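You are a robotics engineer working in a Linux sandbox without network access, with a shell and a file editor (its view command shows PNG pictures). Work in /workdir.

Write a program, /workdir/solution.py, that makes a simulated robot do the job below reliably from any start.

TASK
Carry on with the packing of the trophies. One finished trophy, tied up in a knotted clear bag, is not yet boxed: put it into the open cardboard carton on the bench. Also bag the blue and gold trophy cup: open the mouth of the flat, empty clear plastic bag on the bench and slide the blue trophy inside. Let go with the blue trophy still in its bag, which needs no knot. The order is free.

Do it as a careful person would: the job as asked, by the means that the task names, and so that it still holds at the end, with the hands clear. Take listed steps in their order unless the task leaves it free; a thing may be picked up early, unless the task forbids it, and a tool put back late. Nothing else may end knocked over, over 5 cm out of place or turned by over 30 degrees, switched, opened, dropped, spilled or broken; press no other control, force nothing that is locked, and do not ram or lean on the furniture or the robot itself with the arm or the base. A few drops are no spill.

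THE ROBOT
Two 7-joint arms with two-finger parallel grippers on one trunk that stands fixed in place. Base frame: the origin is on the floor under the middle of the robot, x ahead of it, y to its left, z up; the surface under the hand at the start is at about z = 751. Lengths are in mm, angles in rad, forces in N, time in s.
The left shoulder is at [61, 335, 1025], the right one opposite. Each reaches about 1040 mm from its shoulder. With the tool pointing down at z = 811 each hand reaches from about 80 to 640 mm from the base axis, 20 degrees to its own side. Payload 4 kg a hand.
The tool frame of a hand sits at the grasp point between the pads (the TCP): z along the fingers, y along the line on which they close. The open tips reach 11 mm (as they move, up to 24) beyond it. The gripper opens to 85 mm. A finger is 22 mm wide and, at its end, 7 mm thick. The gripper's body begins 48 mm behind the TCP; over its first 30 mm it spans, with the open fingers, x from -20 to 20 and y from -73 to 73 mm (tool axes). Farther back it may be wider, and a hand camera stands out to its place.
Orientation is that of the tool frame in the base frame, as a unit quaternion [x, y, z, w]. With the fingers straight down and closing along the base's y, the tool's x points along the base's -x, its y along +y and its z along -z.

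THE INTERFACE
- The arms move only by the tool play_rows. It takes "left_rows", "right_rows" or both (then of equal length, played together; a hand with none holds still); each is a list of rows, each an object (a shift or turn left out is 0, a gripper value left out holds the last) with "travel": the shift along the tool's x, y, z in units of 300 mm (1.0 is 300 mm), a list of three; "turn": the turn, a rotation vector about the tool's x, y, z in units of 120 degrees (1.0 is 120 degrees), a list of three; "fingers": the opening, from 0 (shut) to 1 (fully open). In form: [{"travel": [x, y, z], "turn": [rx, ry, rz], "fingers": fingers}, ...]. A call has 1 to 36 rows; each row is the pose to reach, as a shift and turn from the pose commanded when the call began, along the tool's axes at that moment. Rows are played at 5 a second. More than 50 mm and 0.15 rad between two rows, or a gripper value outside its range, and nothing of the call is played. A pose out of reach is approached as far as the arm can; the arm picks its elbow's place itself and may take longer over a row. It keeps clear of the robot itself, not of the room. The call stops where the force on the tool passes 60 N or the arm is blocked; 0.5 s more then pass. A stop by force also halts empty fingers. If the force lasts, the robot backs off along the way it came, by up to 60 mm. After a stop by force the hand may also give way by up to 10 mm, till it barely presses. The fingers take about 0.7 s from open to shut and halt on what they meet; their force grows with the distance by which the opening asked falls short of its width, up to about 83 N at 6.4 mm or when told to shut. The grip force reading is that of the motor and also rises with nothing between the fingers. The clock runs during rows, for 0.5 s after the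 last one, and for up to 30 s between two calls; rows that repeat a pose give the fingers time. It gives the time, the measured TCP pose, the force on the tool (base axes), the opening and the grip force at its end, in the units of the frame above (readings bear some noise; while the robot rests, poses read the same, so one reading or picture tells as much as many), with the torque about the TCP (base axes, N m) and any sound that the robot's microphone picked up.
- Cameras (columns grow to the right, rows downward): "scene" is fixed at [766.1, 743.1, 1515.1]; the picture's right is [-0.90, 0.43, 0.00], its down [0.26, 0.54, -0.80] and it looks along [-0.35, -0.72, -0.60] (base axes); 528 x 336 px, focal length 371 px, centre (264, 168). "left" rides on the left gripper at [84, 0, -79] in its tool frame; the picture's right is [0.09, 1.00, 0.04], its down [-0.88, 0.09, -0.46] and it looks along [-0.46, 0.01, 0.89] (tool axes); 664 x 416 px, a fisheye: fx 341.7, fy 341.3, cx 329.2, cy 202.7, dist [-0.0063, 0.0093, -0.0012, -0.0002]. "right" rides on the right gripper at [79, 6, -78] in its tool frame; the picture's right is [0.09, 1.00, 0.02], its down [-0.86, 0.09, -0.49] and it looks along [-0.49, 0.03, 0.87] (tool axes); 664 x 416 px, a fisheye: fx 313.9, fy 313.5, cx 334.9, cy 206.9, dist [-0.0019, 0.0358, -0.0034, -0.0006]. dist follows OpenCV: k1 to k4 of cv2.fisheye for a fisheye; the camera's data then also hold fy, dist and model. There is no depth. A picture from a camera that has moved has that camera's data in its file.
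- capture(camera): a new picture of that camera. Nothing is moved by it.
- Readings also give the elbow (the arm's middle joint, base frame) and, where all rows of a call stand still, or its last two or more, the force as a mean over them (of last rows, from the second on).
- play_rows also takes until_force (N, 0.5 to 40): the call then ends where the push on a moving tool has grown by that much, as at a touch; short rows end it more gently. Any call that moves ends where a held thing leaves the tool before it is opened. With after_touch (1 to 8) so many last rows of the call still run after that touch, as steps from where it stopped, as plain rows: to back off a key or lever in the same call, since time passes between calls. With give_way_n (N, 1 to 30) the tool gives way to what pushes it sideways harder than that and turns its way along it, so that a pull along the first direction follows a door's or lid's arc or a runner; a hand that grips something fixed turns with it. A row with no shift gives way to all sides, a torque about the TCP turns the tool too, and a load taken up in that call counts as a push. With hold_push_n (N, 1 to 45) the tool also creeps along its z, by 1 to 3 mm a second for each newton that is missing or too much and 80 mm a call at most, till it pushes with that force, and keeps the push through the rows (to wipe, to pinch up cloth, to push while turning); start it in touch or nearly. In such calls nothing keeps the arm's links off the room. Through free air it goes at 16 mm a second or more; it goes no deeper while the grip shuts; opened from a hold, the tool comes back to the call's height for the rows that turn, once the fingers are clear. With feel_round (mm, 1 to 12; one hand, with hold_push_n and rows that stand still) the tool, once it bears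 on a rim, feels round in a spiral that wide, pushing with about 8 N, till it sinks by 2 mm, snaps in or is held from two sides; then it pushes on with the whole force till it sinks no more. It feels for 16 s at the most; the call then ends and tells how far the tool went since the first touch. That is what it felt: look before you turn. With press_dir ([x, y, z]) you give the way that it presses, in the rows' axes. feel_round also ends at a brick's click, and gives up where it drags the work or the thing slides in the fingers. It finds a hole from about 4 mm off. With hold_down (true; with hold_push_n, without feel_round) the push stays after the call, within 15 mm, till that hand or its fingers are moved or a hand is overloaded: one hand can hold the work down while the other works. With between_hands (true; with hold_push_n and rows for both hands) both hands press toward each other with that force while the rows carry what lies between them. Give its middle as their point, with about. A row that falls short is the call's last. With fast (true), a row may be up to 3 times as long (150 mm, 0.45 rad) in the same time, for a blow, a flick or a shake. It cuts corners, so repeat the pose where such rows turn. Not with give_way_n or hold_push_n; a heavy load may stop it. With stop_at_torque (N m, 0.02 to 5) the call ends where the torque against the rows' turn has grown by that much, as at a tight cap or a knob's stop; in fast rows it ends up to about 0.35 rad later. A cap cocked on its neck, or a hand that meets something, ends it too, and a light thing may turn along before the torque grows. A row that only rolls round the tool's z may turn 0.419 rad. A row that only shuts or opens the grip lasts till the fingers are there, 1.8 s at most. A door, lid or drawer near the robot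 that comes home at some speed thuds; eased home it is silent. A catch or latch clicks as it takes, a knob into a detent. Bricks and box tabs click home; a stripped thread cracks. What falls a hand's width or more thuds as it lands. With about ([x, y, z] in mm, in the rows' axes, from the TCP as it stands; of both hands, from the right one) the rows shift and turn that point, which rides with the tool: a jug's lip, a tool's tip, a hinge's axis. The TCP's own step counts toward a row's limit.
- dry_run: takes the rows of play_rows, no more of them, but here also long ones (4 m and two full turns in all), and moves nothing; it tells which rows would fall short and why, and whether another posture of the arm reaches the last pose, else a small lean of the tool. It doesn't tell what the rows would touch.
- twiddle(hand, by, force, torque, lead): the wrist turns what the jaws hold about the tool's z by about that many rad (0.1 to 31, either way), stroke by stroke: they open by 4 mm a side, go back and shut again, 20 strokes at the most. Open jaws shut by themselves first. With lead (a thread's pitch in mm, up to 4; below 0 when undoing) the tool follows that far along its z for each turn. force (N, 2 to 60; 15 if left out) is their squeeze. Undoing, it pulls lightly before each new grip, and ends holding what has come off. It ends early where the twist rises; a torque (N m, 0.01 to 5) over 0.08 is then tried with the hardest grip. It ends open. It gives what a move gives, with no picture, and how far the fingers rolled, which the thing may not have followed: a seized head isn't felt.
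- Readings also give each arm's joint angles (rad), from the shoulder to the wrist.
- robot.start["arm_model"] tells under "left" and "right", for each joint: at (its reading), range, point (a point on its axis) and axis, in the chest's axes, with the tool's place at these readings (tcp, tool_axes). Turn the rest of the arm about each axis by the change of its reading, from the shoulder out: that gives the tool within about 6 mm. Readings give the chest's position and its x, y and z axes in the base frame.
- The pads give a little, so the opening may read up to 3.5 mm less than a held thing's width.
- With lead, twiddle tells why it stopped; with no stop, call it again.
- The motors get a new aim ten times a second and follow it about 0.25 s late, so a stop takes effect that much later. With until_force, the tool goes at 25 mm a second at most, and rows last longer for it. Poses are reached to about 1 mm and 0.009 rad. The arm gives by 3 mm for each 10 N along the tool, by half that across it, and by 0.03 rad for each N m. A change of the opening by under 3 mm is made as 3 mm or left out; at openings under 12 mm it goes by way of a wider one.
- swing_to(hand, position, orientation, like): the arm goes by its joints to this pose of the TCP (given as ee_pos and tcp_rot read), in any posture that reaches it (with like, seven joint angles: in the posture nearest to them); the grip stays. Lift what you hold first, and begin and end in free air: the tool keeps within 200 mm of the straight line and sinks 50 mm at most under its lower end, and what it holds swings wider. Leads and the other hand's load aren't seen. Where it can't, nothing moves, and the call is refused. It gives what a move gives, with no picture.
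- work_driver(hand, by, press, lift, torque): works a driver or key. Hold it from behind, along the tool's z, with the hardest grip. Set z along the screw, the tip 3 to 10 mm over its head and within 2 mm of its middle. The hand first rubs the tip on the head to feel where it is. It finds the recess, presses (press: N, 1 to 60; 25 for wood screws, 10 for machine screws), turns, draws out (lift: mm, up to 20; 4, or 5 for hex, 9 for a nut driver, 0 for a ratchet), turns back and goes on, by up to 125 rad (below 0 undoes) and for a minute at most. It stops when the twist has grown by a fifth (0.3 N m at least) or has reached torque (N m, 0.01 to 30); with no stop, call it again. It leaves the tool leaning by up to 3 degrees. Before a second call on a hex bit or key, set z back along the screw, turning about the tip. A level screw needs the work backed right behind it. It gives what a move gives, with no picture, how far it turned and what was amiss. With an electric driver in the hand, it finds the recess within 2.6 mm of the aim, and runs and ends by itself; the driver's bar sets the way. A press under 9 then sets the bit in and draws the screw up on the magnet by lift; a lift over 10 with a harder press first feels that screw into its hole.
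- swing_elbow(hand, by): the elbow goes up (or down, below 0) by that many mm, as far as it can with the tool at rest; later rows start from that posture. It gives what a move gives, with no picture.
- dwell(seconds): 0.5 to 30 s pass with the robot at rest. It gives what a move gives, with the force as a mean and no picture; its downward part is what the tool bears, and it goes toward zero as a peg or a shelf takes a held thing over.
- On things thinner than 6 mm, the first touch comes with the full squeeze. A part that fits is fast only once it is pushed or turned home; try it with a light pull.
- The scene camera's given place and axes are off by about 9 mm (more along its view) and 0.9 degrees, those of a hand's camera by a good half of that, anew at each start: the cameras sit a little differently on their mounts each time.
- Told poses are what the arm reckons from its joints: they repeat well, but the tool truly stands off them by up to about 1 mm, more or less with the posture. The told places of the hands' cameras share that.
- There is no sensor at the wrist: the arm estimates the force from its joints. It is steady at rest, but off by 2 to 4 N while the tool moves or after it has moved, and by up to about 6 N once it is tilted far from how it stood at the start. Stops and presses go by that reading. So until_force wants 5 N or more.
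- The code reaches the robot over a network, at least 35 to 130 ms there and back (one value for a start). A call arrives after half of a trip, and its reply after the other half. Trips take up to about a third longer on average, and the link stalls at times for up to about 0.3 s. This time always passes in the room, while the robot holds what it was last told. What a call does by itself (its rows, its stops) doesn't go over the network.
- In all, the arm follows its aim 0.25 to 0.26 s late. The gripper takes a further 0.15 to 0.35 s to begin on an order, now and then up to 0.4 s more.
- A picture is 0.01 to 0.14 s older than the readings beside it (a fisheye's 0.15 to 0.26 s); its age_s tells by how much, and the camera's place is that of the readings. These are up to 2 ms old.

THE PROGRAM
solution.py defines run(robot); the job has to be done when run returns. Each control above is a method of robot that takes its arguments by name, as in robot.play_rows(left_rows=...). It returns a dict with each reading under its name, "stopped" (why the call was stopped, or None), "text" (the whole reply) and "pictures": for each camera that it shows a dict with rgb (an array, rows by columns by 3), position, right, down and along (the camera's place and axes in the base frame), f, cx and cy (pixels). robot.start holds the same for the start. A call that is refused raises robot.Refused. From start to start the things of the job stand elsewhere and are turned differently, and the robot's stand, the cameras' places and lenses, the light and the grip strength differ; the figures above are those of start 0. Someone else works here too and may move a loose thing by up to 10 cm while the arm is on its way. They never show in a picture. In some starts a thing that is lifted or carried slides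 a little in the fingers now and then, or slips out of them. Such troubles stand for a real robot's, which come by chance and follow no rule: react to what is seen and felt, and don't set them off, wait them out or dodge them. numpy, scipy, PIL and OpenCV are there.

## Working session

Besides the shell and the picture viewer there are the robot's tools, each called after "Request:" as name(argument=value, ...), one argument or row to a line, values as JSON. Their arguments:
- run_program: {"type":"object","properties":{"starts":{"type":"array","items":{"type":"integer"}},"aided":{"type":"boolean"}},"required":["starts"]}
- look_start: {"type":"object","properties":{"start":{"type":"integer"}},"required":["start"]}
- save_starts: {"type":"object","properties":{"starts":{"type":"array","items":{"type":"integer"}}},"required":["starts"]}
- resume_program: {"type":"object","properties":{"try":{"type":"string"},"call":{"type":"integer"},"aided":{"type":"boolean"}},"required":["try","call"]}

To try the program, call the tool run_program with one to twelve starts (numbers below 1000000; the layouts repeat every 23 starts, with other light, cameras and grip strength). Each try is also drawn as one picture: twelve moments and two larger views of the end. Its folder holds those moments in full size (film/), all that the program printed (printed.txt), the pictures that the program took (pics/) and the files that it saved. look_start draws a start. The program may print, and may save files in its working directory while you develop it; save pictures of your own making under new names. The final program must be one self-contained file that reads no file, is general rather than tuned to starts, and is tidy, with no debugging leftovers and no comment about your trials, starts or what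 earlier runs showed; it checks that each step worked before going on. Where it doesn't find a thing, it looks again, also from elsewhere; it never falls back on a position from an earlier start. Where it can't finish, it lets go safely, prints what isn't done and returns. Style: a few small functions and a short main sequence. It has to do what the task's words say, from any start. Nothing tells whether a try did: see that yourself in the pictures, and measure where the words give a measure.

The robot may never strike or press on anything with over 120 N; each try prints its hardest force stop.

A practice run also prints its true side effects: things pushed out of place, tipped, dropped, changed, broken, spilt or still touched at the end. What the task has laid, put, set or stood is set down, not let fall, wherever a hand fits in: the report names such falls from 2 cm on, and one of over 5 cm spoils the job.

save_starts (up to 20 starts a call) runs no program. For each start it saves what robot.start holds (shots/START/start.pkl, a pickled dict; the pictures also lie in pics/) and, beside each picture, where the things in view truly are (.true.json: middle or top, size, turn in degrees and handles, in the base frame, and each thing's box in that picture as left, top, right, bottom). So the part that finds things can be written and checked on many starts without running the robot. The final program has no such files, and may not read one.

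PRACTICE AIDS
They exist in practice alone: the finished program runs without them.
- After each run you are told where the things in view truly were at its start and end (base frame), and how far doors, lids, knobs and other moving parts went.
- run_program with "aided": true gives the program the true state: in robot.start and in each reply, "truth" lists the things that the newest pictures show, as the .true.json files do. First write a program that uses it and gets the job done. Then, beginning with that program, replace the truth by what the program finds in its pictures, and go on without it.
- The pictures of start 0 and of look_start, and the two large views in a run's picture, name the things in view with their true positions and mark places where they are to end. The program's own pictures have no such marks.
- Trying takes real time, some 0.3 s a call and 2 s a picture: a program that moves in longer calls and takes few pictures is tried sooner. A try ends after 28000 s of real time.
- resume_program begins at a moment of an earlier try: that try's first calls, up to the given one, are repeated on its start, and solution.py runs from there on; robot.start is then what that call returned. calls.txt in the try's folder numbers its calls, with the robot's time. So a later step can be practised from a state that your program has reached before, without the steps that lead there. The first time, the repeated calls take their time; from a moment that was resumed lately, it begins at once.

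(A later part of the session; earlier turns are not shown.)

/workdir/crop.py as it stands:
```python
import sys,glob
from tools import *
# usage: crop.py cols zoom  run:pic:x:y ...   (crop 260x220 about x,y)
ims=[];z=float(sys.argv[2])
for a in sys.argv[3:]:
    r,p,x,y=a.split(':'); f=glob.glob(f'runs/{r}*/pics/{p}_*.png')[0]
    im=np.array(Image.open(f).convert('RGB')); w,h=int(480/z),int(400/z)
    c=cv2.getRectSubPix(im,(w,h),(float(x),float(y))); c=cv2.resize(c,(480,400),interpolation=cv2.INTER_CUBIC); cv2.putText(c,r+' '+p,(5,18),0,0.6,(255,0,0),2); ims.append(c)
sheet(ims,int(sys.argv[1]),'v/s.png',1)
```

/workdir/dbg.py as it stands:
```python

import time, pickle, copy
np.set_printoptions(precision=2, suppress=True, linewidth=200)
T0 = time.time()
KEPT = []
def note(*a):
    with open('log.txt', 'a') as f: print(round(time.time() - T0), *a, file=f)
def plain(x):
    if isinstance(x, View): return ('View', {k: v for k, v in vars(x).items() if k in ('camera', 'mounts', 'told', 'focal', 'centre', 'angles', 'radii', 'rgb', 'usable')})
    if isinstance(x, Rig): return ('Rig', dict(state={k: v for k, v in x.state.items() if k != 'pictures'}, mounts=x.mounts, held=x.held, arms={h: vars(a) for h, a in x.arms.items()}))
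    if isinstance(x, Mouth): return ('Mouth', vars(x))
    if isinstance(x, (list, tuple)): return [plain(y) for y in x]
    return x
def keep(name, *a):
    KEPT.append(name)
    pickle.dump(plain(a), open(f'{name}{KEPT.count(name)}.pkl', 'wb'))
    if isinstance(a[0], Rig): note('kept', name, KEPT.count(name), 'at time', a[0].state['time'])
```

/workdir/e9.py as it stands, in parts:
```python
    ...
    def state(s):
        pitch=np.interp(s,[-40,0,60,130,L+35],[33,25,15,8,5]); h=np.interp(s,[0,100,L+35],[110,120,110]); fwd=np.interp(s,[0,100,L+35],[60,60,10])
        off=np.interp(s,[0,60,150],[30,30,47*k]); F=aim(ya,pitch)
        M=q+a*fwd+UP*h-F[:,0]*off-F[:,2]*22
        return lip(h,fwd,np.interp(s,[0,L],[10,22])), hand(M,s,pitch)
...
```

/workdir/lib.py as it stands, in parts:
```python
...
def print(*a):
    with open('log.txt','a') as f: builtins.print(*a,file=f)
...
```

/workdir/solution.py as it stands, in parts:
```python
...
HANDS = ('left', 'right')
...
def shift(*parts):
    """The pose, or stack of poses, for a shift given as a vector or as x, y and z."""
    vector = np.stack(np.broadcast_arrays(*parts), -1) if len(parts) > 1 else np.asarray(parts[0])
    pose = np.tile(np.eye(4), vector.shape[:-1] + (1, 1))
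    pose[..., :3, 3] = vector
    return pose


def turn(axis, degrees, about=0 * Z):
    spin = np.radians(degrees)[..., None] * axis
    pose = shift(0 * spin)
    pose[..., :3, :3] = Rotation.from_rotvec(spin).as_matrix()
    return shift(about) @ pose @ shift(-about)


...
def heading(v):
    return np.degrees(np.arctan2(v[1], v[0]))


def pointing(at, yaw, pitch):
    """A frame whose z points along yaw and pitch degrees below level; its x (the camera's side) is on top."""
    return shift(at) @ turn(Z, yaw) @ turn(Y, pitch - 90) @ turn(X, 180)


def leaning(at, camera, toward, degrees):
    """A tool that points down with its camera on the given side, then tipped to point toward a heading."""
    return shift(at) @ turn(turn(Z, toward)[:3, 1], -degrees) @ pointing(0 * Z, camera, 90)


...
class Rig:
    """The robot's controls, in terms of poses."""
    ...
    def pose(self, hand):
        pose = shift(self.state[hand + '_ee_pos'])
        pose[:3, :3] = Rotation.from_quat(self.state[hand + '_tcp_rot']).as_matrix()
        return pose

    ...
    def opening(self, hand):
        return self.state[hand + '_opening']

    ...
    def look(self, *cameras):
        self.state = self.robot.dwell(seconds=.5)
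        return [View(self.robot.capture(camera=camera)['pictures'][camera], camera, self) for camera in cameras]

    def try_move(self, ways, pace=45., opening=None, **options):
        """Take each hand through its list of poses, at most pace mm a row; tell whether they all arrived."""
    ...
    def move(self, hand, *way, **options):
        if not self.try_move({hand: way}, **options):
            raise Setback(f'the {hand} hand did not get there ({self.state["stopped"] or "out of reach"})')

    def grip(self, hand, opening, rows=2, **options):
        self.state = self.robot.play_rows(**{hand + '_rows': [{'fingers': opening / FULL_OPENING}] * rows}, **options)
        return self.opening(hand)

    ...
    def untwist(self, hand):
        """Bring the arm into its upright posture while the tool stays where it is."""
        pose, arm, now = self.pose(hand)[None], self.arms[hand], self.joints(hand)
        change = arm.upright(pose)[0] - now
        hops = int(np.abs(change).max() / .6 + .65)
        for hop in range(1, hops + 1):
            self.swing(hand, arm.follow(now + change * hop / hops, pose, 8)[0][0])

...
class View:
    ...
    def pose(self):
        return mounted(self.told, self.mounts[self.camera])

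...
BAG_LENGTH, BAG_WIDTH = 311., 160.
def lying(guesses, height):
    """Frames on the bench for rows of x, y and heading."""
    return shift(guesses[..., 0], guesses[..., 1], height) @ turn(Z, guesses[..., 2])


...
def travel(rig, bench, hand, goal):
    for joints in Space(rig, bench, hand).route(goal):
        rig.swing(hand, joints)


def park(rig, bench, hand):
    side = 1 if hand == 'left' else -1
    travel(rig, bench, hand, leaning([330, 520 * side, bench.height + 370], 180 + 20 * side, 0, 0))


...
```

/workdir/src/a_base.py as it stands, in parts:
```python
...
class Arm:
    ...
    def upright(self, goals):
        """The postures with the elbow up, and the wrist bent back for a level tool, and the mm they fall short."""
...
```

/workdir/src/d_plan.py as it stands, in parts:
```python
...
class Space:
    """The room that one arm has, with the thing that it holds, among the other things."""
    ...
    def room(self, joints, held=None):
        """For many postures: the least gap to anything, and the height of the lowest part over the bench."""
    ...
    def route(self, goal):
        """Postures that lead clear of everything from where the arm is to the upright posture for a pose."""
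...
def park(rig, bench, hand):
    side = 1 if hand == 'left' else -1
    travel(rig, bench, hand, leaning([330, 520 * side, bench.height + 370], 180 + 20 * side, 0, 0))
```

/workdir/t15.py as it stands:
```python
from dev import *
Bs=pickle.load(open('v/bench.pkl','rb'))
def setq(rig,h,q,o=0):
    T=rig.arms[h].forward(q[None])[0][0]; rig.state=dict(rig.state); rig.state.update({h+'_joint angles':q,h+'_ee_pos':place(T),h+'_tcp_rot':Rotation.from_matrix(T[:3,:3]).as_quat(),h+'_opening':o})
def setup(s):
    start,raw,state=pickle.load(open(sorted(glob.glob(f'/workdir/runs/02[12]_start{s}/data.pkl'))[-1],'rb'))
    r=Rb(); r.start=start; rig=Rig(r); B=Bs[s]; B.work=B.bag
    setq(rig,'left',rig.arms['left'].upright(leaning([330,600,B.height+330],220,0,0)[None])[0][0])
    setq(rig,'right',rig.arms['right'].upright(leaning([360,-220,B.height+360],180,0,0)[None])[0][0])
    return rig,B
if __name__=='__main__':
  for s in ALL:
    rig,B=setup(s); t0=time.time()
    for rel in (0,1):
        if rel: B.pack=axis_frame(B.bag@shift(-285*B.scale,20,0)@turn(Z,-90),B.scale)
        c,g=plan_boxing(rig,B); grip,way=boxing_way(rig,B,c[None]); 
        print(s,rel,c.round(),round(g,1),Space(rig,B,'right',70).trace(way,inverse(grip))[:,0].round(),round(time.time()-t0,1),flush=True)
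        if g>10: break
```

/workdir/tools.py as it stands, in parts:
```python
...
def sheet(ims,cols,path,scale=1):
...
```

View /workdir/v/s1.png

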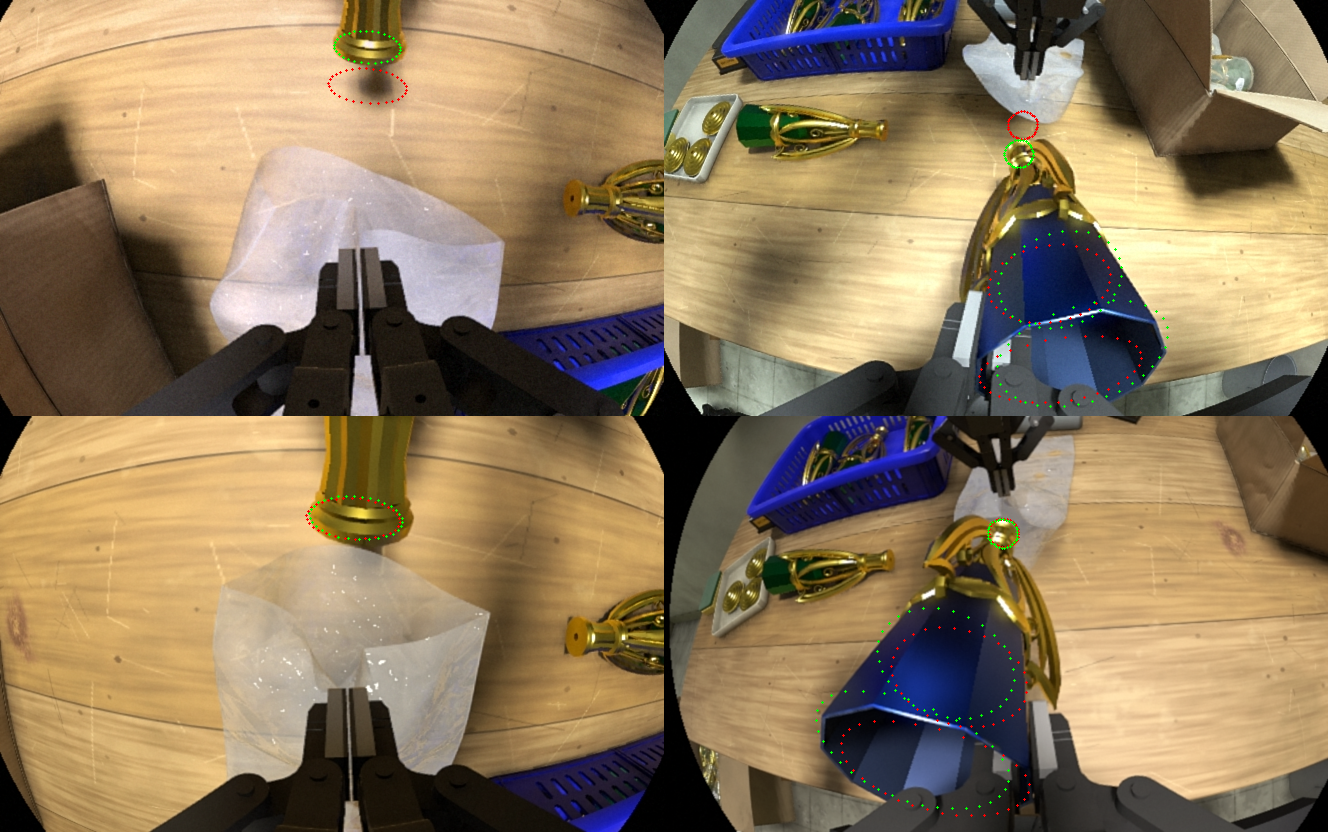

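View /workdir/v/s.png

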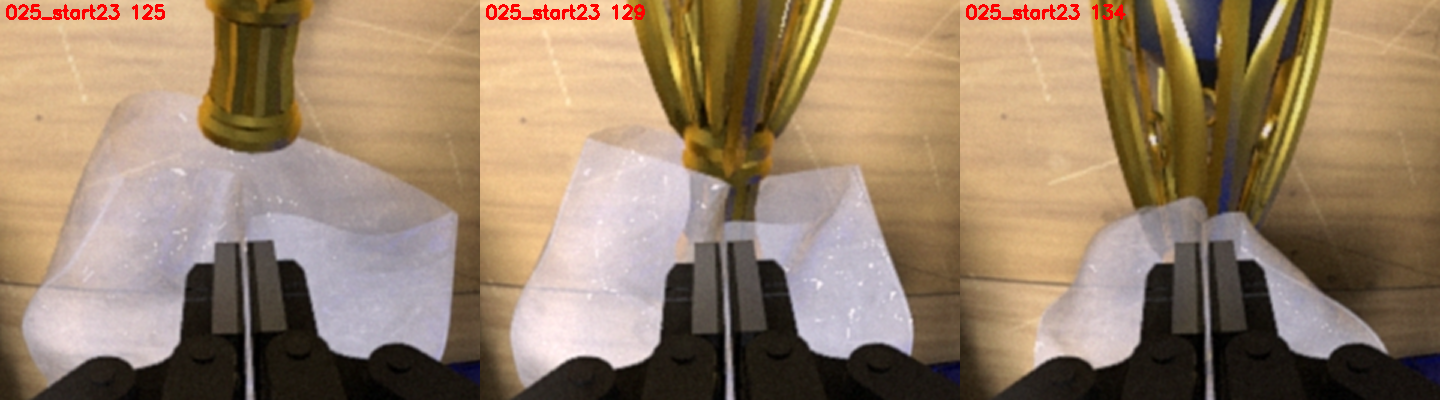

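```bash
cd /workdir && python crop.py 3 2.5 025_start23:122:365:80 025_start23:126:365:100 025_start23:130:365:130 025_start23:135:365:140 025_start24:113:330:80 025_start24:117:330:100 016_start20:024:320:80 016_start20:031:320:110 016_start20:034:320:120
```

```text
(no output)
```

View /workdir/v/s.png

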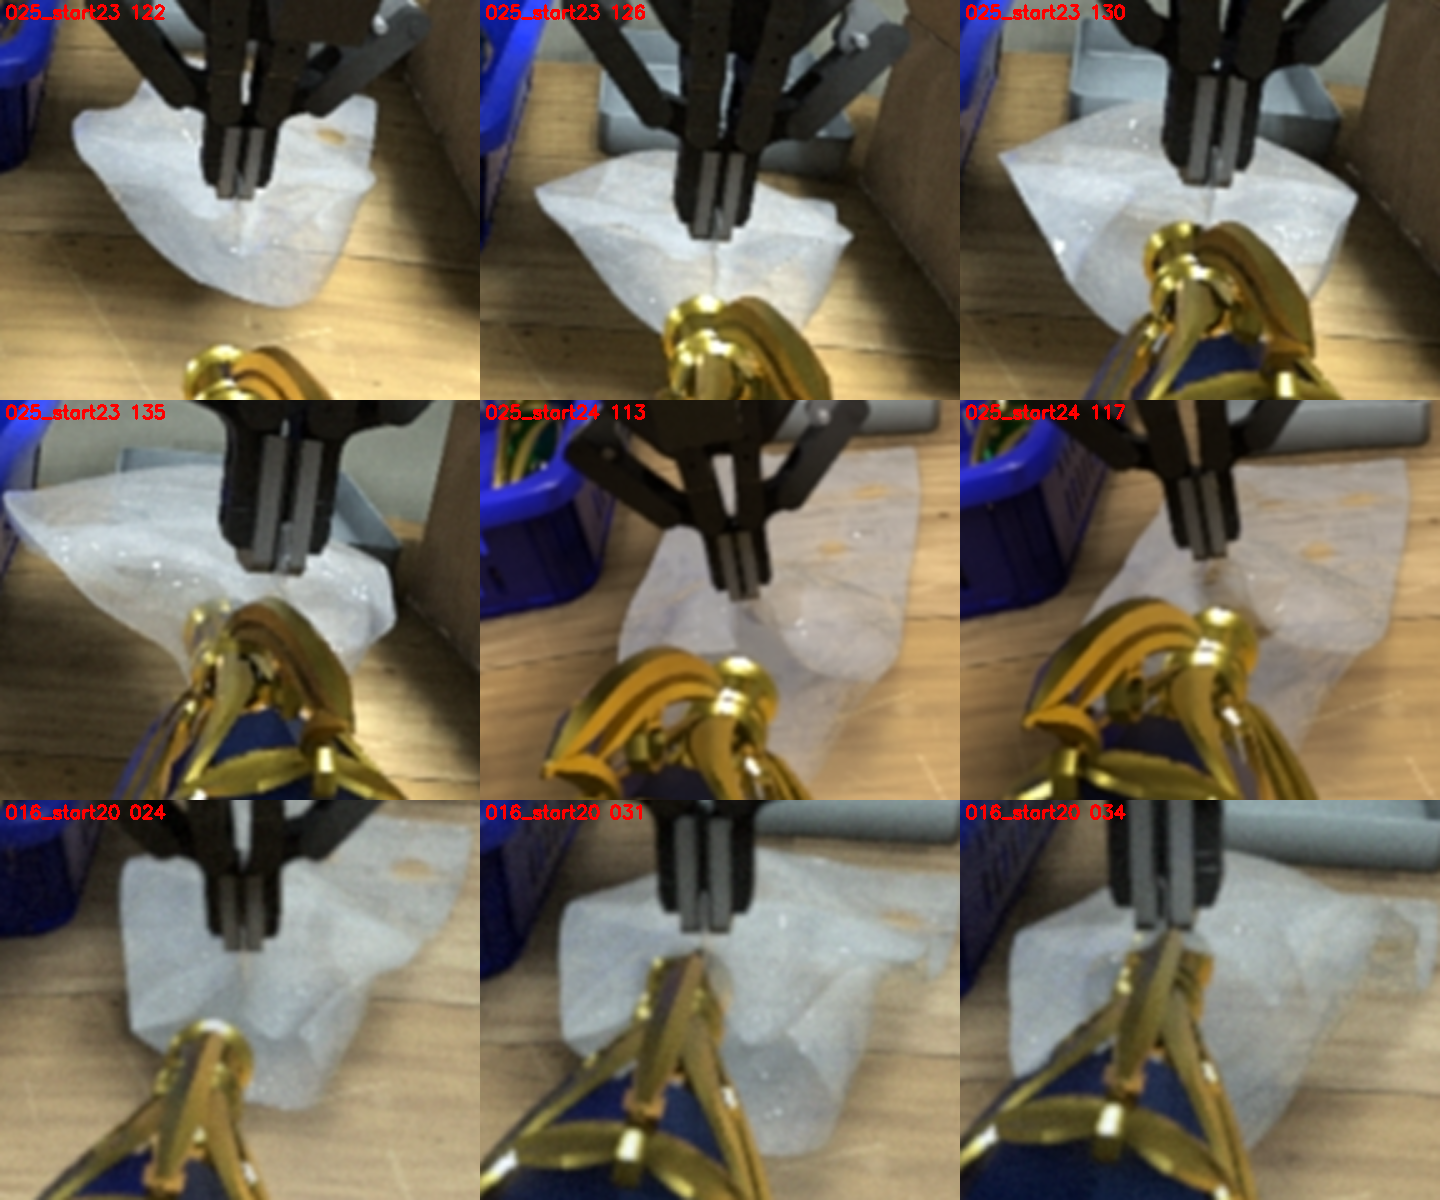

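```bash
cd /workdir && for r in 003 004 005 006 007 008 009 010 011 012 013 014 015; do for d in runs/${r}_*; do echo "== $d"; grep -i "pinch" $d/printed.txt | cut -c1-110 | head -8; done; done; cat e2.py | head -30; grep -n "hold_push" e[1-8].py | cut -c1-170
```

```text
== runs/003_start0
== runs/004_start0
== runs/005_start0
== runs/006_start0
== runs/007_start0
== runs/008_start0
== runs/009_start0
== runs/010_start20
== runs/011_start12
== runs/011_start14
== runs/011_start20
== runs/012_start14
pinch 36 4 1.12 [0.7, 1.6, 4.8] 0.0 19.2 22
pinch 36 4 1.12 [-1.7, 1.5, 4.2] 1.5 3.6 65
== runs/013_start14
pinch 36 4 1.12 [-1.1, -0.8, 3.4] 0.0 17.1 48
pinch 36 4 1.12 [-0.6, -0.1, 4.2] 1.5 25.0 80
== runs/014_start14
== runs/015_start14
def run(robot):
    g = Rig(robot); T = robot.start['truth']
    zt = thing(T,'packing carton')['foot_top_z'][0]
    C = np.array(thing(T,'clear plastic bag')['corners']); m = (C[1]+C[2])/2; m[2]=zt
    a = unit((C[0]+C[3]-C[1]-C[2])*[1,1,0]); b=np.cross(UP,a)
    R = frame(-UP, -b)
    q = m+a*25
    g.move(left=(q+[0,0,60], R, 30), right=([380,-60,1000], rot([0,1,0],-30)@DOWN))
    g.move(right=(m+[-130,-30,80], rot([0,1,0],-30)@DOWN))
    g.move(left=(q+[0,0,35], R))
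    g.look('right')
    g.move(left=(q+[0,0,10], R), until_force=6, step=2)
    g.look('right');g.look('left')
    g.grip('left',0,hold=3)
    g.look('right');g.look('left')
    for h in (50,80,110,140):
        g.move(left=(q+[0,0,h], R), step=15)
        g.look('right'); g.show('plastic')
    g.look('left'); g.look('scene')
e3.py:13:        g.move(left=(None,None), hold=5, hold_push_n=f)
e3.py:14:        g.grip('left',0,hold=1, hold_push_n=f)
e4.py:14:            r=g.move(left=(None,None), hold=8, hold_push_n=f); zz.append((r['left_ee_pos'][2],r['left_ft_force'][2]))
e5.py:13:        g.move(left=(None,None), hold=4, hold_push_n=f)
e5.py:14:        g.move(left=(g.cmd['left'][0]+d,None), step=4, hold_push_n=f)
e6.py:12:        g.move(left=(None,None), hold=4, hold_push_n=f)
e6.py:13:        r=g.grip('left',0,hold=1, hold_push_n=f)
```

```bash
cd /workdir && cat e3.py e5.py e6.py | cut -c1-170; for d in runs/00[4-9]_* runs/01[01]_*; do echo "== $d"; cut -c1-130 $d/printed.txt | head -9; done
```

```text
def run(robot):
    g = Rig(robot); g.truth = T = robot.start['truth']
    zt = thing(T,'packing carton')['foot_top_z'][0]
    m,a,b = bagframe(T,zt)
    swing(g,'right',[350,-150,1100],aim(30,70))
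    g.move(right=(m+[-150,-120,110], aim(35,30)))
    g.move(right=(m+[-130,-100,70], aim(35,25)))
    for R, op, f, d in ((frame(-UP,-a),50,8,20),(frame(-UP,-b),60,8,40),(frame(-UP,-a),80,15,20)):
        m,a,b = bagframe(g.truth,zt)
        q = m+a*d
        g.move(left=(q+[0,0,60], R, op))
        g.move(left=(q+[0,0,28], R))
        g.move(left=(None,None), hold=5, hold_push_n=f)
        g.grip('left',0,hold=1, hold_push_n=f)
        g.look('right');g.look('left')
        g.move(left=(q+[0,0,100], R), step=15)
        g.look('right'); g.show('plastic')
        g.move(left=(q+[0,0,35], R), step=15)
        g.grip('left',op)
        g.move(left=(q+[0,0,100], R))
        g.look('left')
def run(robot):
    g = Rig(robot); g.truth = T = robot.start['truth']
    zt = thing(T,'packing carton')['foot_top_z'][0]
    m,a,b = bagframe(T,zt)
    R=frame(-UP,-a)
    g.move(left=(m+[0,0,100], R, 0),hold=3)
    for f,d in ((4,a*25),(12,a*25),(4,b*25),(20,-b*25)):
        m,a,b = bagframe(g.truth,zt)
        q=m+a*14
        g.move(left=(q+[0,0,45], R))
        g.move(left=(q+[0,0,29], R))
        g.look('left')
        g.move(left=(None,None), hold=4, hold_push_n=f)
        g.move(left=(g.cmd['left'][0]+d,None), step=4, hold_push_n=f)
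        g.look('left'); 
        g.move(left=(g.cmd['left'][0]+[0,0,50], R))
        g.look('left'); say(thing(g.truth,'clear plastic bag'))
def run(robot):
    g = Rig(robot); g.truth = T = robot.start['truth']
    zt = thing(T,'packing carton')['foot_top_z'][0]
    m,a,b = bagframe(T,zt)
    g.move(left=(m+[50,0,100], DOWN))
    watch(g,m)
    for op, f, d in ((14,8,14),(24,8,14),(36,4,14)):
        m,a,b = bagframe(g.truth,zt); R=frame(-UP,-a)
        q = m+a*d
        g.move(left=(q+[0,0,50], R, op),hold=2)
        g.move(left=(q+[0,0,28], R))
        g.move(left=(None,None), hold=4, hold_push_n=f)
        r=g.grip('left',0,hold=1, hold_push_n=f)
        say(op,f,r['left_opening'],r['left_finger_force'])
        g.look('right');g.look('left')
        g.move(left=(q+[0,0,100], R), step=15)
        g.look('right'); g.look('left')
        g.move(left=(q+[0,0,35], R), step=15)
        g.grip('left',op)
        g.move(left=(q+[0,0,100], R))
        g.look('right'); g.look('left')
== runs/004_start0
[1] t=3.0 rt=2  l p=[529.7, 29.5, 810.2] err=[-0.2  0.2 -0.8] F=[-0.9, 1.1, -0.2] T=[-0.12, 0.0, 0.03] o=30.4 g=0.0 stop=None
[1] t=3.0 rt=2  r p=[379.7, -60.0, 999.5] err=[-0.3  0.  -0.5] F=[2.7, 0.3, 0.6] T=[0.03, 0.49, -0.05] o=85.3 g=0.1 stop=None
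[2] t=4.3 rt=3  r p=[380.1, -54.7, 985.6] err=[  5.1 -55.7 154.6] F=[2.6, -0.2, -0.1] T=[0.05, 0.44, -0.05] o=85.3 g=0.2 stop=None
      right hand out of reach, approached as far as the arm can: row 1 (row 1: joint 1 at its end (1 is at the shoulder); short by
[3] t=5.0 rt=4  l p=[530.1, 29.0, 786.4] err=[ 0.2 -0.3  0.4] F=[0.0, 1.4, -1.2] T=[-0.1, 0.06, -0.07] o=30.4 g=0.1 stop=None
[4] capture right
[5] t=7.0 rt=10  l p=[530.2, 28.8, 776.5] err=[ 0.3 -0.5 15.5] F=[1.4, 0.6, 0.8] T=[0.04, 0.14, 0.02] o=30.4 g=0.1 stop=stopped in
      stopped in row 7 (left hand): the force on the tool changed by as much as was asked; the commanded pose now lies on the row'
[6] capture right
== runs/005_start0
[1] t=7.7 rt=6 swing r p=[350.0, -150.0, 1099.7] err=[ 0.   0.  -0.3] F=[1.1, -1.7, 1.4] T=[0.35, 0.31, 0.09] o=85.3 g=0.1 stop=No
      like [0.55, -0.18, -0.01, 1.9, 0.01, 1.07, -0.04] 0.0 got [0.557, -0.182, -0.007, 1.906, 0.017, 1.065, -0.047]
[2] t=10.2 rt=8  r p=[352.8, -117.0, 972.7] err=[ -2.2 -28.  111.7] F=[3.6, -1.6, 0.7] T=[0.24, 0.83, 0.18] o=85.3 g=0.1 stop=None
      right hand out of reach, approached as far as the arm can: row 4 (row 4: joint 4 at its end (1 is at the shoulder); short by
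[3] t=11.0 rt=8  r p=[352.8, -117.0, 972.7] err=[-22.2 -48.  151.7] F=[3.6, -1.6, 0.8] T=[0.22, 0.82, 0.2] o=85.3 g=0.1 stop=None
      right hand out of reach, approached as far as the arm can: row 1 (row 1: joint 4 at its end (1 is at the shoulder); short by
[4] t=13.1 rt=10  l p=[525.2, 29.9, 810.3] err=[ 0.2  0.2 -0.7] F=[0.4, 0.2, 0.8] T=[0.05, 0.1, -0.12] o=50.4 g=0.1 stop=None
[5] t=13.9 rt=11  l p=[524.3, 29.1, 778.5] err=[-0.7 -0.6 -0.5] F=[0.9, 3.0, -0.5] T=[-0.41, 0.14, -0.01] o=50.4 g=0.1 stop=None
[6] t=15.7 rt=23  l p=[525.8, 28.6, 773.8] err=[ 0.8 -1.1 -5.2] F=[-0.9, 1.8, 8.0] T=[-0.11, 0.04, -0.06] o=50.4 g=1.7 stop=None
== runs/006_start0
0 0.0 [(775.7, 5.1), (775.7, 9.1), (775.7, 17.1)]
15 15.1 [(775.9, 3.1), (775.9, 8.8), (775.9, 14.9)]
30 29.9 [(775.4, 4.1), (775.4, 7.9), (775.3, 15.9)]
45 45.5 [(773.8, 4.8), (773.7, 8.7), (773.6, 16.6)]
60 60.8 [(770.6, 4.3), (770.6, 8.5), (770.4, 15.8)]
85 85.5 [(765.3, 0.0), (762.6, 7.8), (762.5, 15.6)]
0 0.0 [(777.0, 4.1), (777.1, 7.7), (777.0, 15.2)]
[1.229, 0.71, -0.124, 2.323, 1.902, 0.935, 0.166]
== runs/007_start0
{'name': 'clear plastic bag', 'centre': [677.0, 23.0, 754.0], 'corners': [[839.0, 88.0, 755.0], [529.0, 109.0, 752.0], [516.0, -50
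{'name': 'clear plastic bag', 'centre': [681.0, 23.0, 756.0], 'corners': [[839.0, 89.0, 754.0], [538.0, 108.0, 754.0], [525.0, -50
{'name': 'clear plastic bag', 'centre': [682.0, 45.0, 755.0], 'corners': [[842.0, 110.0, 754.0], [539.0, 132.0, 754.0], [523.0, -2
{'name': 'clear plastic bag', 'centre': [678.0, 24.0, 755.0], 'corners': [[836.0, 92.0, 754.0], [534.0, 108.0, 754.0], [520.0, -50
== runs/008_start0
14 8 0.0 0.5
24 8 0.0 66.5
36 4 1.6 28.1
== runs/009_start0
stopped in row 10 (right hand): the force on the tool changed by as much as was asked; the commanded pose now lies on the row's li
0.0 66.6
{'name': 'trophy cup', 'centre': [500.0, -180.0, 783.0], 'size': [84.0, 88.0, 227.0], 'yaw': 118.0, 'tilt': 85, 'foot_top_z': [731
{'name': 'trophy cup', 'centre': [500.0, -180.0, 783.0], 'size': [84.0, 88.0, 227.0], 'yaw': 118.0, 'tilt': 85, 'foot_top_z': [731
time: 19.0
left_ee_pos: [446.4, 110.4, 1121.5]
left_tcp_rot: [0.0, 1.0, 0.0, 0.001]
left_ft_force: [0.3, 1.7, -0.1]
left_mean force: [0.27, 1.69, -0.1]
== runs/010_start20
[ 380. -179.  787.] 87.18672624625873 1.0088105726872247 755.0 [478.5  91.5 755. ] [1.  0.1 0. ]
None
6.0 93.5
{'name': 'trophy cup', 'centre': [376.0, -180.0, 790.0], 'size': [85.0, 89.0, 229.0], 'yaw': 43.0, 'tilt': 84, 'foot_top_z': [732.
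{'name': 'trophy cup', 'centre': [376.0, -180.0, 871.0], 'size': [85.0, 89.0, 229.0], 'yaw': 41.0, 'tilt': 84, 'foot_top_z': [812.
[-0.9, 2.4, -0.8] [-0.799, 0.953, -0.276, 1.864, -0.709, 1.307, 2.723]
== runs/011_start12
36 4 0.97 23.5 24.899999999999977 [0.6, 0.5, 4.5] 1.1 43.9 33
== runs/011_start14
36 4 1.12 23.200000000000045 24.700000000000045 [-0.6, 2.7, 4.1] 1.5 24.5 32
== runs/011_start20
36 4 1.01 23.600000000000023 24.899999999999977 [1.9, -0.3, 3.9] 1.7 2.9 58
```

```bash
cd /workdir && cat > e17.py <<'EOF'

def true_bench(rig):
    T=rig.state['truth']; g=lambda n:[t for t in T if t['name']==n][0]
    car=g('packing carton'); h=car['foot_top_z'][0]; k=car['size'][0]/293
    B=SimpleNamespace(height=h,scale=k,carton=shift(*car['centre'][:2],h)@turn(Z,car['yaw']),lying={})
    B.work=B.lying['bag']=true_mouth(rig,h)@shift(BAG_LENGTH*k/2,0,0); return B
def true_mouth(rig,h,T=None):
    C=np.array([t for t in (T or rig.state['truth']) if t['name']=='clear plastic bag'][0]['corners']); m=(C[1]+C[2])/2
    return shift(m[0],m[1],h)@turn(Z,heading(C[0]+C[3]-C[1]-C[2]))
def run(robot):
    rig=Rig(robot); B=true_bench(rig); k=B.scale; M=true_mouth(rig,B.height)
    rig.try_move({h:[leaning([360,220*s,1170+B.height-750],180,0,0)] for h,s in zip(HANDS,(1,-1))},opening=85.)
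    for h in HANDS: rig.untwist(h)
    travel(rig,B,'right',M@pointing([-120,-70,60],22,12))
    for cam,d,op,f in VARIANTS:
        rig.grip('left',op*k)
        rig.move('left',M@leaning([d,0,170],cam,0,0))
        rig.robot.dwell(seconds=.5); M=true_mouth(rig,B.height,robot.capture(camera='left')['truth'])
        P=lambda h,x=0: M@leaning([d+x,0,h],cam,0,0)
        rig.move('left',P(50),pace=30); rig.move('left',P(28))
        rig.grip('left',op*k,5,hold_push_n=f); rig.grip('left',0,hold_push_n=f)
        rig.try_move({'left':[P(80),P(134,60)]},pace=20)
        note(cam,d,op,f,'->',rig.opening('left'),rig.state['left_finger_force'],rig.state['stopped'])
        rig.look(*HANDS)
        rig.try_move({'left':[P(80),P(35,-8)]},pace=25); rig.grip('left',op*k)
        rig.try_move({'left':[P(100)]})
VARIANTS=[(270,27,42,4),(270,12,42,4),(185,5,42,4),(185,14,42,4)]
EOF
cat src/*.py dbg.py e17.py > solution.py
```

```text
(no output)
```

Request:
run_program(
  starts=[35,37],
  aided=true,
)

```text
start 35: the program crashed; ended at 1 s after 1 calls; force stops 0; side effects: stock cup lies mostly off the cloth; picture: runs/026_start35/film.png
truly, at the start (base frame, mm): knotted trophy pack middle [312.0, 338.0, 764.0], turned 32.0 degrees; packing carton middle [789.0, -457.0, 810.0], turned 5.0 degrees; trophy cup middle [395.0, -156.0, 772.0], turned 97.0 degrees; clear plastic bag middle [638.0, 126.0, 743.0]
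truly, at the end (base frame, mm): knotted trophy pack middle [312.0, 338.0, 764.0], turned 32.0 degrees; packing carton middle [789.0, -457.0, 810.0], turned 5.0 degrees; trophy cup middle [395.0, -156.0, 772.0], turned 97.0 degrees; clear plastic bag middle [638.0, 126.0, 743.0]; packing carton left flap middle [609.0, -472.0, 937.0], turned to 125.0 degrees (shut 0.0, open 125.0)
truly, parts that move: packing carton left flap turns from 0 (shut) to 125 (open) degrees: 125 at the start, 125 to 125 on the way, 125 at the end
Traceback (most recent call last):
  File "solution.py", line 962, in run
    travel(rig,B,'right',M@pointing([-120,-70,60],22,12))
    ~~~~~~^^^^^^^^^^^^^^^^^^^^^^^^^^^^^^^^^^^^^^^^^^^^^^^
  File "solution.py", line 635, in travel
    for joints in Space(rig, bench, hand).route(goal):
                  ~~~~~~~~~~~~~~~~~~~~~~~~~~~~~^^^^^^
  File "solution.py", line 619, in route
    raise Setback(f'the {self.hand} arm has no clear way')
<run_path>.Setback: the right arm has no clear way

start 37: the program crashed; ended at 2 s after 1 calls; force stops 0; side effects: stock cup lies mostly off the cloth; picture: runs/026_start37/film.png
truly, at the start (base frame, mm): knotted trophy pack middle [333.0, 365.0, 881.0], turned 22.0 degrees; packing carton middle [903.0, -524.0, 934.0], turned -78.0 degrees; trophy cup middle [362.0, -211.0, 890.0], turned 92.0 degrees; clear plastic bag middle [664.0, 95.0, 857.0]
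truly, at the end (base frame, mm): knotted trophy pack middle [333.0, 365.0, 881.0], turned 22.0 degrees; packing carton middle [903.0, -524.0, 934.0], turned -78.0 degrees; trophy cup middle [362.0, -211.0, 890.0], turned 92.0 degrees; clear plastic bag middle [664.0, 95.0, 857.0]
Traceback (most recent call last):
  File "solution.py", line 962, in run
    travel(rig,B,'right',M@pointing([-120,-70,60],22,12))
    ~~~~~~^^^^^^^^^^^^^^^^^^^^^^^^^^^^^^^^^^^^^^^^^^^^^^^
  File "solution.py", line 635, in travel
    for joints in Space(rig, bench, hand).route(goal):
                  ~~~~~~~~~~~~~~~~~~~~~~~~~~~~~^^^^^^
  File "solution.py", line 619, in route
    raise Setback(f'the {self.hand} arm has no clear way')
<run_path>.Setback: the right arm has no clear way
```

```bash
cd /workdir && cat > t22.py <<'EOF'
from t15 import *
for s in (35,37):
    rig,B=setup(s); B.lying=dict(bag=B.bag); M=B.bag@shift(-155*B.scale,0,0)
    for P in (pointing([-120,-70,60],22,12),pointing([-90,-35,70],10,15),pointing([-100,0,70],0,15)):
        sp=Space(rig,B,'right',85); q,sh=sp.arm.upright((M@P)[None]); print(s,q,sh,sp.room(q))
        try: print(sp.route(M@P))
        except Setback as e: print(e)
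EOF
python t22.py
```

```text
35 [[ 1.39  1.34  0.01  2.43 -0.9  -1.74 -0.49]] [0.] (array([47.92]), array([37.85]))
[[ 0.65  0.55  0.15  2.03 -0.34  0.41  1.77]
 [ 1.11  0.77  0.01  2.17 -0.57 -0.8   0.62]
 [ 1.39  1.34  0.01  2.43 -0.9  -1.74 -0.49]]
35 [[ 1.42  1.14  0.01  2.19 -1.11 -1.38 -0.18]] [0.] (array([61.56]), array([52.69]))
[[ 0.77  0.37 -0.06  1.82 -0.49  0.57  1.97]
 [ 1.08  0.67 -0.01  2.06 -0.83 -0.46  0.75]
 [ 1.42  1.14  0.01  2.19 -1.11 -1.38 -0.18]]
35 [[ 1.51  1.13  0.    1.93 -1.44 -1.29  0.08]] [0.] (array([31.02]), array([52.69]))
[array([ 1.51,  1.13,  0.  ,  1.93, -1.44, -1.29,  0.08])]
37 [[ 1.42  0.94  0.    2.45 -0.97 -1.56 -0.31]] [59.08] (array([53.61]), array([43.17]))
the right arm has no clear way
37 [[ 1.43  0.8   0.    2.27 -1.23 -1.28  0.07]] [0.] (array([46.78]), array([52.69]))
[[ 0.75  0.27 -0.02  1.59 -0.49  0.82  1.81]
 [ 1.12  0.47 -0.01  1.92 -0.76 -0.22  0.93]
 [ 1.43  0.8   0.    2.27 -1.23 -1.28  0.07]]
37 [[ 1.5   0.84  0.    2.   -1.55 -1.29  0.31]] [0.] (array([25.55]), array([52.69]))
[array([ 1.5 ,  0.84,  0.  ,  2.  , -1.55, -1.29,  0.31])]
```

```bash
cd /workdir && python - <<'EOF'
s=open('e17.py').read()
s=s.replace("travel(rig,B,'right',M@pointing([-120,-70,60],22,12))","park(rig,B,'left'); travel(rig,B,'right',M@pointing([-95,-35,65],10,15))")
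s=s.replace("rig.move('left',M@leaning([d,0,170],cam,0,0))","rig.move('left',M@leaning([d+60,0,170],cam,0,0))")
s=s.replace("""        rig.move('left',P(50),pace=30)""","""        W=rig.pose('right'); rig.move('right',shift(-70,-50,0)@W)
        rig.move('left',P(50),pace=30)""").replace("""        rig.look(*HANDS)
""","""        rig.move('right',W); rig.look(*HANDS); rig.move('right',shift(-70,-50,0)@W)
""").replace("rig.try_move({'left':[P(100)]})","rig.try_move({'left':[P(100),P(170,60)]}); rig.move('right',W)")
open('e17.py','w').write(s)
EOF
cat src/*.py dbg.py e17.py > solution.py
```

```text
(no output)
```

Request:
run_program(
  starts=[35,37],
  aided=true,
)

```text
start 35: the program crashed; ended at 48 s after 18 calls; force stops 0; side effects: stock cup lies mostly off the cloth; picture: runs/027_start35/film.png
truly, at the start (base frame, mm): knotted trophy pack middle [312.0, 338.0, 764.0], turned 32.0 degrees; packing carton middle [789.0, -457.0, 810.0], turned 5.0 degrees; trophy cup middle [395.0, -156.0, 772.0], turned 97.0 degrees; clear plastic bag middle [638.0, 126.0, 743.0]
truly, at the end (base frame, mm): knotted trophy pack middle [312.0, 338.0, 764.0], turned 32.0 degrees; packing carton middle [789.0, -457.0, 810.0], turned 5.0 degrees; trophy cup middle [395.0, -156.0, 772.0], turned 97.0 degrees; clear plastic bag middle [638.0, 126.0, 743.0]; trophy cup middle [515.0, 390.0, 772.0], turned -74.0 degrees; trophy lid middle [478.0, 589.0, 756.0], turned 16.0 degrees; trophy cup middle [774.0, 312.0, 780.0], turned -155.0 degrees; shallow crate middle [765.0, 427.0, 791.0], turned 6.0 degrees; trophy cup middle [768.0, 427.0, 779.0], turned -3.0 degrees; trophy lid middle [553.0, 610.0, 756.0], turned 16.0 degrees; lid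 tray middle [505.0, 636.0, 752.0], turned 16.0 degrees; trophy lid middle [458.0, 663.0, 756.0], turned 16.0 degrees; trophy cup middle [750.0, 541.0, 779.0], turned -164.0 degrees
truly, parts that move: packing carton left flap turns from 0 (shut) to 125 (open) degrees: 125 at the start, 125 to 125 on the way, 125 at the end
Traceback (most recent call last):
  File "solution.py", line 965, in run
    rig.move('left',M@leaning([d+60,0,170],cam,0,0))
    ~~~~~~~~^^^^^^^^^^^^^^^^^^^^^^^^^^^^^^^^^^^^^^^^
  File "solution.py", line 192, in move
    raise Setback(f'the {hand} hand did not get there ({self.state["stopped"] or "out of reach"})')
<run_path>.Setback: the left hand did not get there (out of reach)

start 37: the program crashed; ended at 47 s after 18 calls; force stops 0; side effects: stock cup lies mostly off the cloth; picture: runs/027_start37/film.png
truly, at the start (base frame, mm): knotted trophy pack middle [333.0, 365.0, 881.0], turned 22.0 degrees; packing carton middle [903.0, -524.0, 934.0], turned -78.0 degrees; trophy cup middle [362.0, -211.0, 890.0], turned 92.0 degrees; clear plastic bag middle [664.0, 95.0, 857.0]
truly, at the end (base frame, mm): knotted trophy pack middle [333.0, 365.0, 881.0], turned 22.0 degrees; packing carton middle [903.0, -524.0, 934.0], turned -78.0 degrees; trophy cup middle [362.0, -211.0, 890.0], turned 92.0 degrees; clear plastic bag middle [664.0, 95.0, 857.0]; trophy cup middle [543.0, 408.0, 890.0], turned -78.0 degrees; trophy lid middle [538.0, 648.0, 872.0], turned -29.0 degrees; trophy lid middle [461.0, 692.0, 872.0], turned -29.0 degrees
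Traceback (most recent call last):
  File "solution.py", line 965, in run
    rig.move('left',M@leaning([d+60,0,170],cam,0,0))
    ~~~~~~~~^^^^^^^^^^^^^^^^^^^^^^^^^^^^^^^^^^^^^^^^
  File "solution.py", line 192, in move
    raise Setback(f'the {hand} hand did not get there ({self.state["stopped"] or "out of reach"})')
<run_path>.Setback: the left hand did not get there (out of reach)
```

```bash
cd /workdir && python - <<'EOF'
s=open('src/d_plan.py').read()
s=s.replace("180 + 20 * side","180 + 70 * side")
open('src/d_plan.py','w').write(s)
s=open('e17.py').read()
s=s.replace("rig.move('left',M@leaning([d+60,0,170],cam,0,0))","travel(rig,B,'left',M@leaning([d+60,0,170],cam,0,0))")
open('e17.py','w').write(s)
EOF
cat src/*.py dbg.py e17.py > solution.py
```

```text
(no output)
```

Request:
run_program(
  starts=[35,37],
  aided=true,
)

```text
start 35: the program ran to its end; ended at 118 s after 89 calls; force stops 0; side effects: stock cup lies mostly off the cloth; picture: runs/028_start35/film.png
truly, at the start (base frame, mm): knotted trophy pack middle [312.0, 338.0, 764.0], turned 32.0 degrees; packing carton middle [789.0, -457.0, 810.0], turned 5.0 degrees; trophy cup middle [395.0, -156.0, 772.0], turned 97.0 degrees; clear plastic bag middle [638.0, 126.0, 743.0]
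truly, at the end (base frame, mm): knotted trophy pack middle [312.0, 338.0, 764.0], turned 32.0 degrees; packing carton middle [789.0, -457.0, 810.0], turned 5.0 degrees; trophy cup middle [395.0, -156.0, 772.0], turned 97.0 degrees; clear plastic bag middle [651.0, 126.0, 742.0]; trophy cup middle [774.0, 312.0, 780.0], turned -155.0 degrees; trophy cup middle [515.0, 390.0, 772.0], turned -74.0 degrees; weighing tray middle [901.0, 109.0, 760.0], turned 6.0 degrees; shallow crate middle [765.0, 427.0, 791.0], turned 6.0 degrees; trophy cup middle [768.0, 427.0, 779.0], turned -3.0 degrees; trophy lid middle [889.0, 324.0, 784.0], turned -155.0 degrees; trophy base middle [920.0, -98.0, 763.0], turned -29.0 degrees
truly, parts that move: packing carton left flap turns from 0 (shut) to 125 (open) degrees: 125 at the start, 125 to 125 on the way, 125 at the end

start 37: the program ran to its end; ended at 125 s after 89 calls; force stops 0; side effects: stock cup lies mostly off the cloth; picture: runs/028_start37/film.png
truly, at the start (base frame, mm): knotted trophy pack middle [333.0, 365.0, 881.0], turned 22.0 degrees; packing carton middle [903.0, -524.0, 934.0], turned -78.0 degrees; trophy cup middle [362.0, -211.0, 890.0], turned 92.0 degrees; clear plastic bag middle [664.0, 95.0, 857.0]
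truly, at the end (base frame, mm): knotted trophy pack middle [333.0, 365.0, 881.0], turned 22.0 degrees; packing carton middle [903.0, -524.0, 934.0], turned -78.0 degrees; trophy cup middle [362.0, -211.0, 890.0], turned 92.0 degrees; clear plastic bag middle [617.0, 94.0, 862.0]; trophy cup middle [543.0, 408.0, 890.0], turned -78.0 degrees; trophy cup middle [835.0, 300.0, 899.0], turned 163.0 degrees
```

```bash
cd /workdir && cat runs/028_start3*/log.txt; cat > pv.py <<'EOF'
import sys,glob,os
from tools import *
ims=[]
for d in sorted(glob.glob('runs/'+sys.argv[1]+'*')):
    R=sorted(glob.glob(d+'/pics/*_right.png'))[1:]
    for cam,c in (('right',(330,110)),('left',(345,220))):
        for f in R:
            n=int(os.path.basename(f)[:3]); f=f if cam=='right' else f'{d}/pics/{n-1:03d}_left.png'
            im=np.array(Image.open(f).convert('RGB')); ims.append(cv2.resize(cv2.getRectSubPix(im,(280,220) if cam=='right' else (360,283),c),(360,283),interpolation=cv2.INTER_CUBIC))
sheet(ims,len(R),'v/s.png',1)
EOF
python pv.py 028
```

```text
45 270 27 42 4 -> 0.0 47.6 None
74 270 12 42 4 -> 0.0 41.1 None
108 185 5 42 4 -> 0.0 49.2 None
141 185 14 42 4 -> 0.0 47.6 None
41 270 27 42 4 -> 0.0 25.2 None
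86 270 12 42 4 -> 1.7 33.3 None
162 185 5 42 4 -> 0.0 0.0 None
217 185 14 42 4 -> 1.7 33.0 None
```

View /workdir/v/s.png

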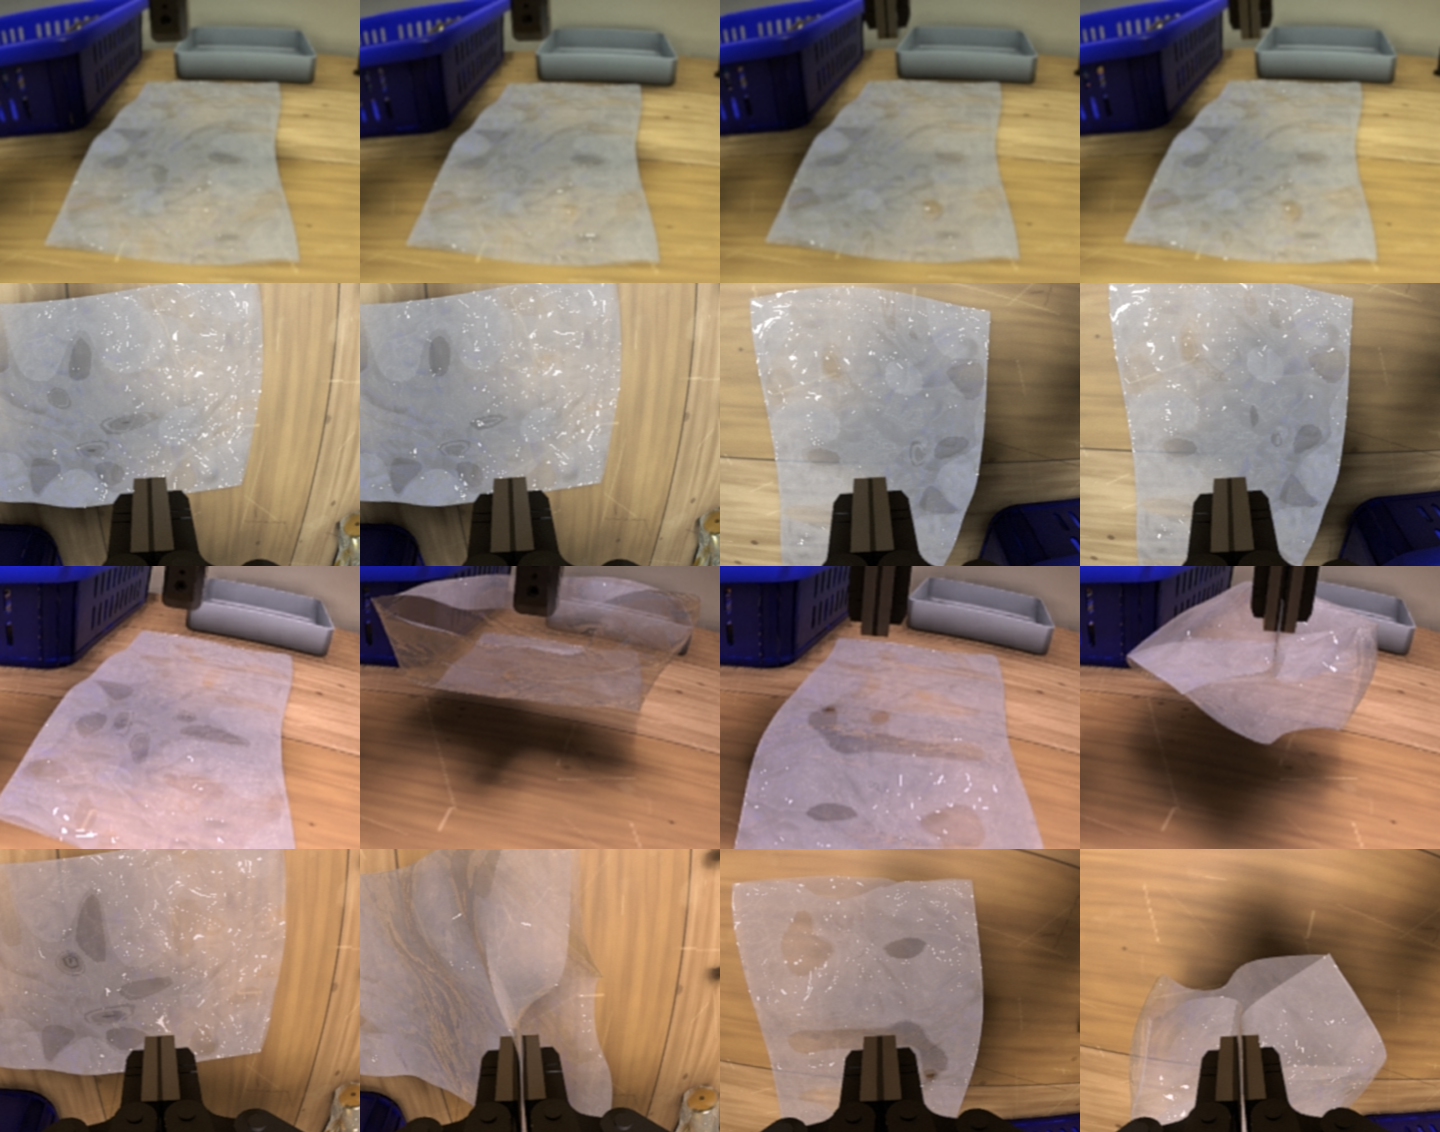

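```bash
cd /workdir && ls runs/028_start37/pics | grep png | tr '\n' ' '; python - <<'EOF'
import glob
from tools import *
R=sorted(glob.glob('runs/028_start37/pics/*_right.png'))[1:]
ims=[]
for i in (1,3):
    f=R[i]; n=int(f.split('/')[-1][:3])
    for ff,c,w in ((f,(330,80),(240,160)),(f'runs/028_start37/pics/{n-1:03d}_left.png',(345,210),(540,360))):
        im=np.array(Image.open(ff).convert('RGB')); c=cv2.resize(cv2.getRectSubPix(im,w,c),(690,460),interpolation=cv2.INTER_CUBIC)
        c=np.clip((c.astype(float)-40)*1.6,0,255).astype(np.uint8); ims.append(c)
sheet(ims,2,'v/s.png',1)
EOF
```

```text
000_left.png 000_right.png 000_scene.png 020_left.png 031_left.png 032_right.png 042_left.png 053_left.png 054_right.png 068_left.png 079_left.png 080_right.png 091_left.png 102_left.png 103_right.png 
```

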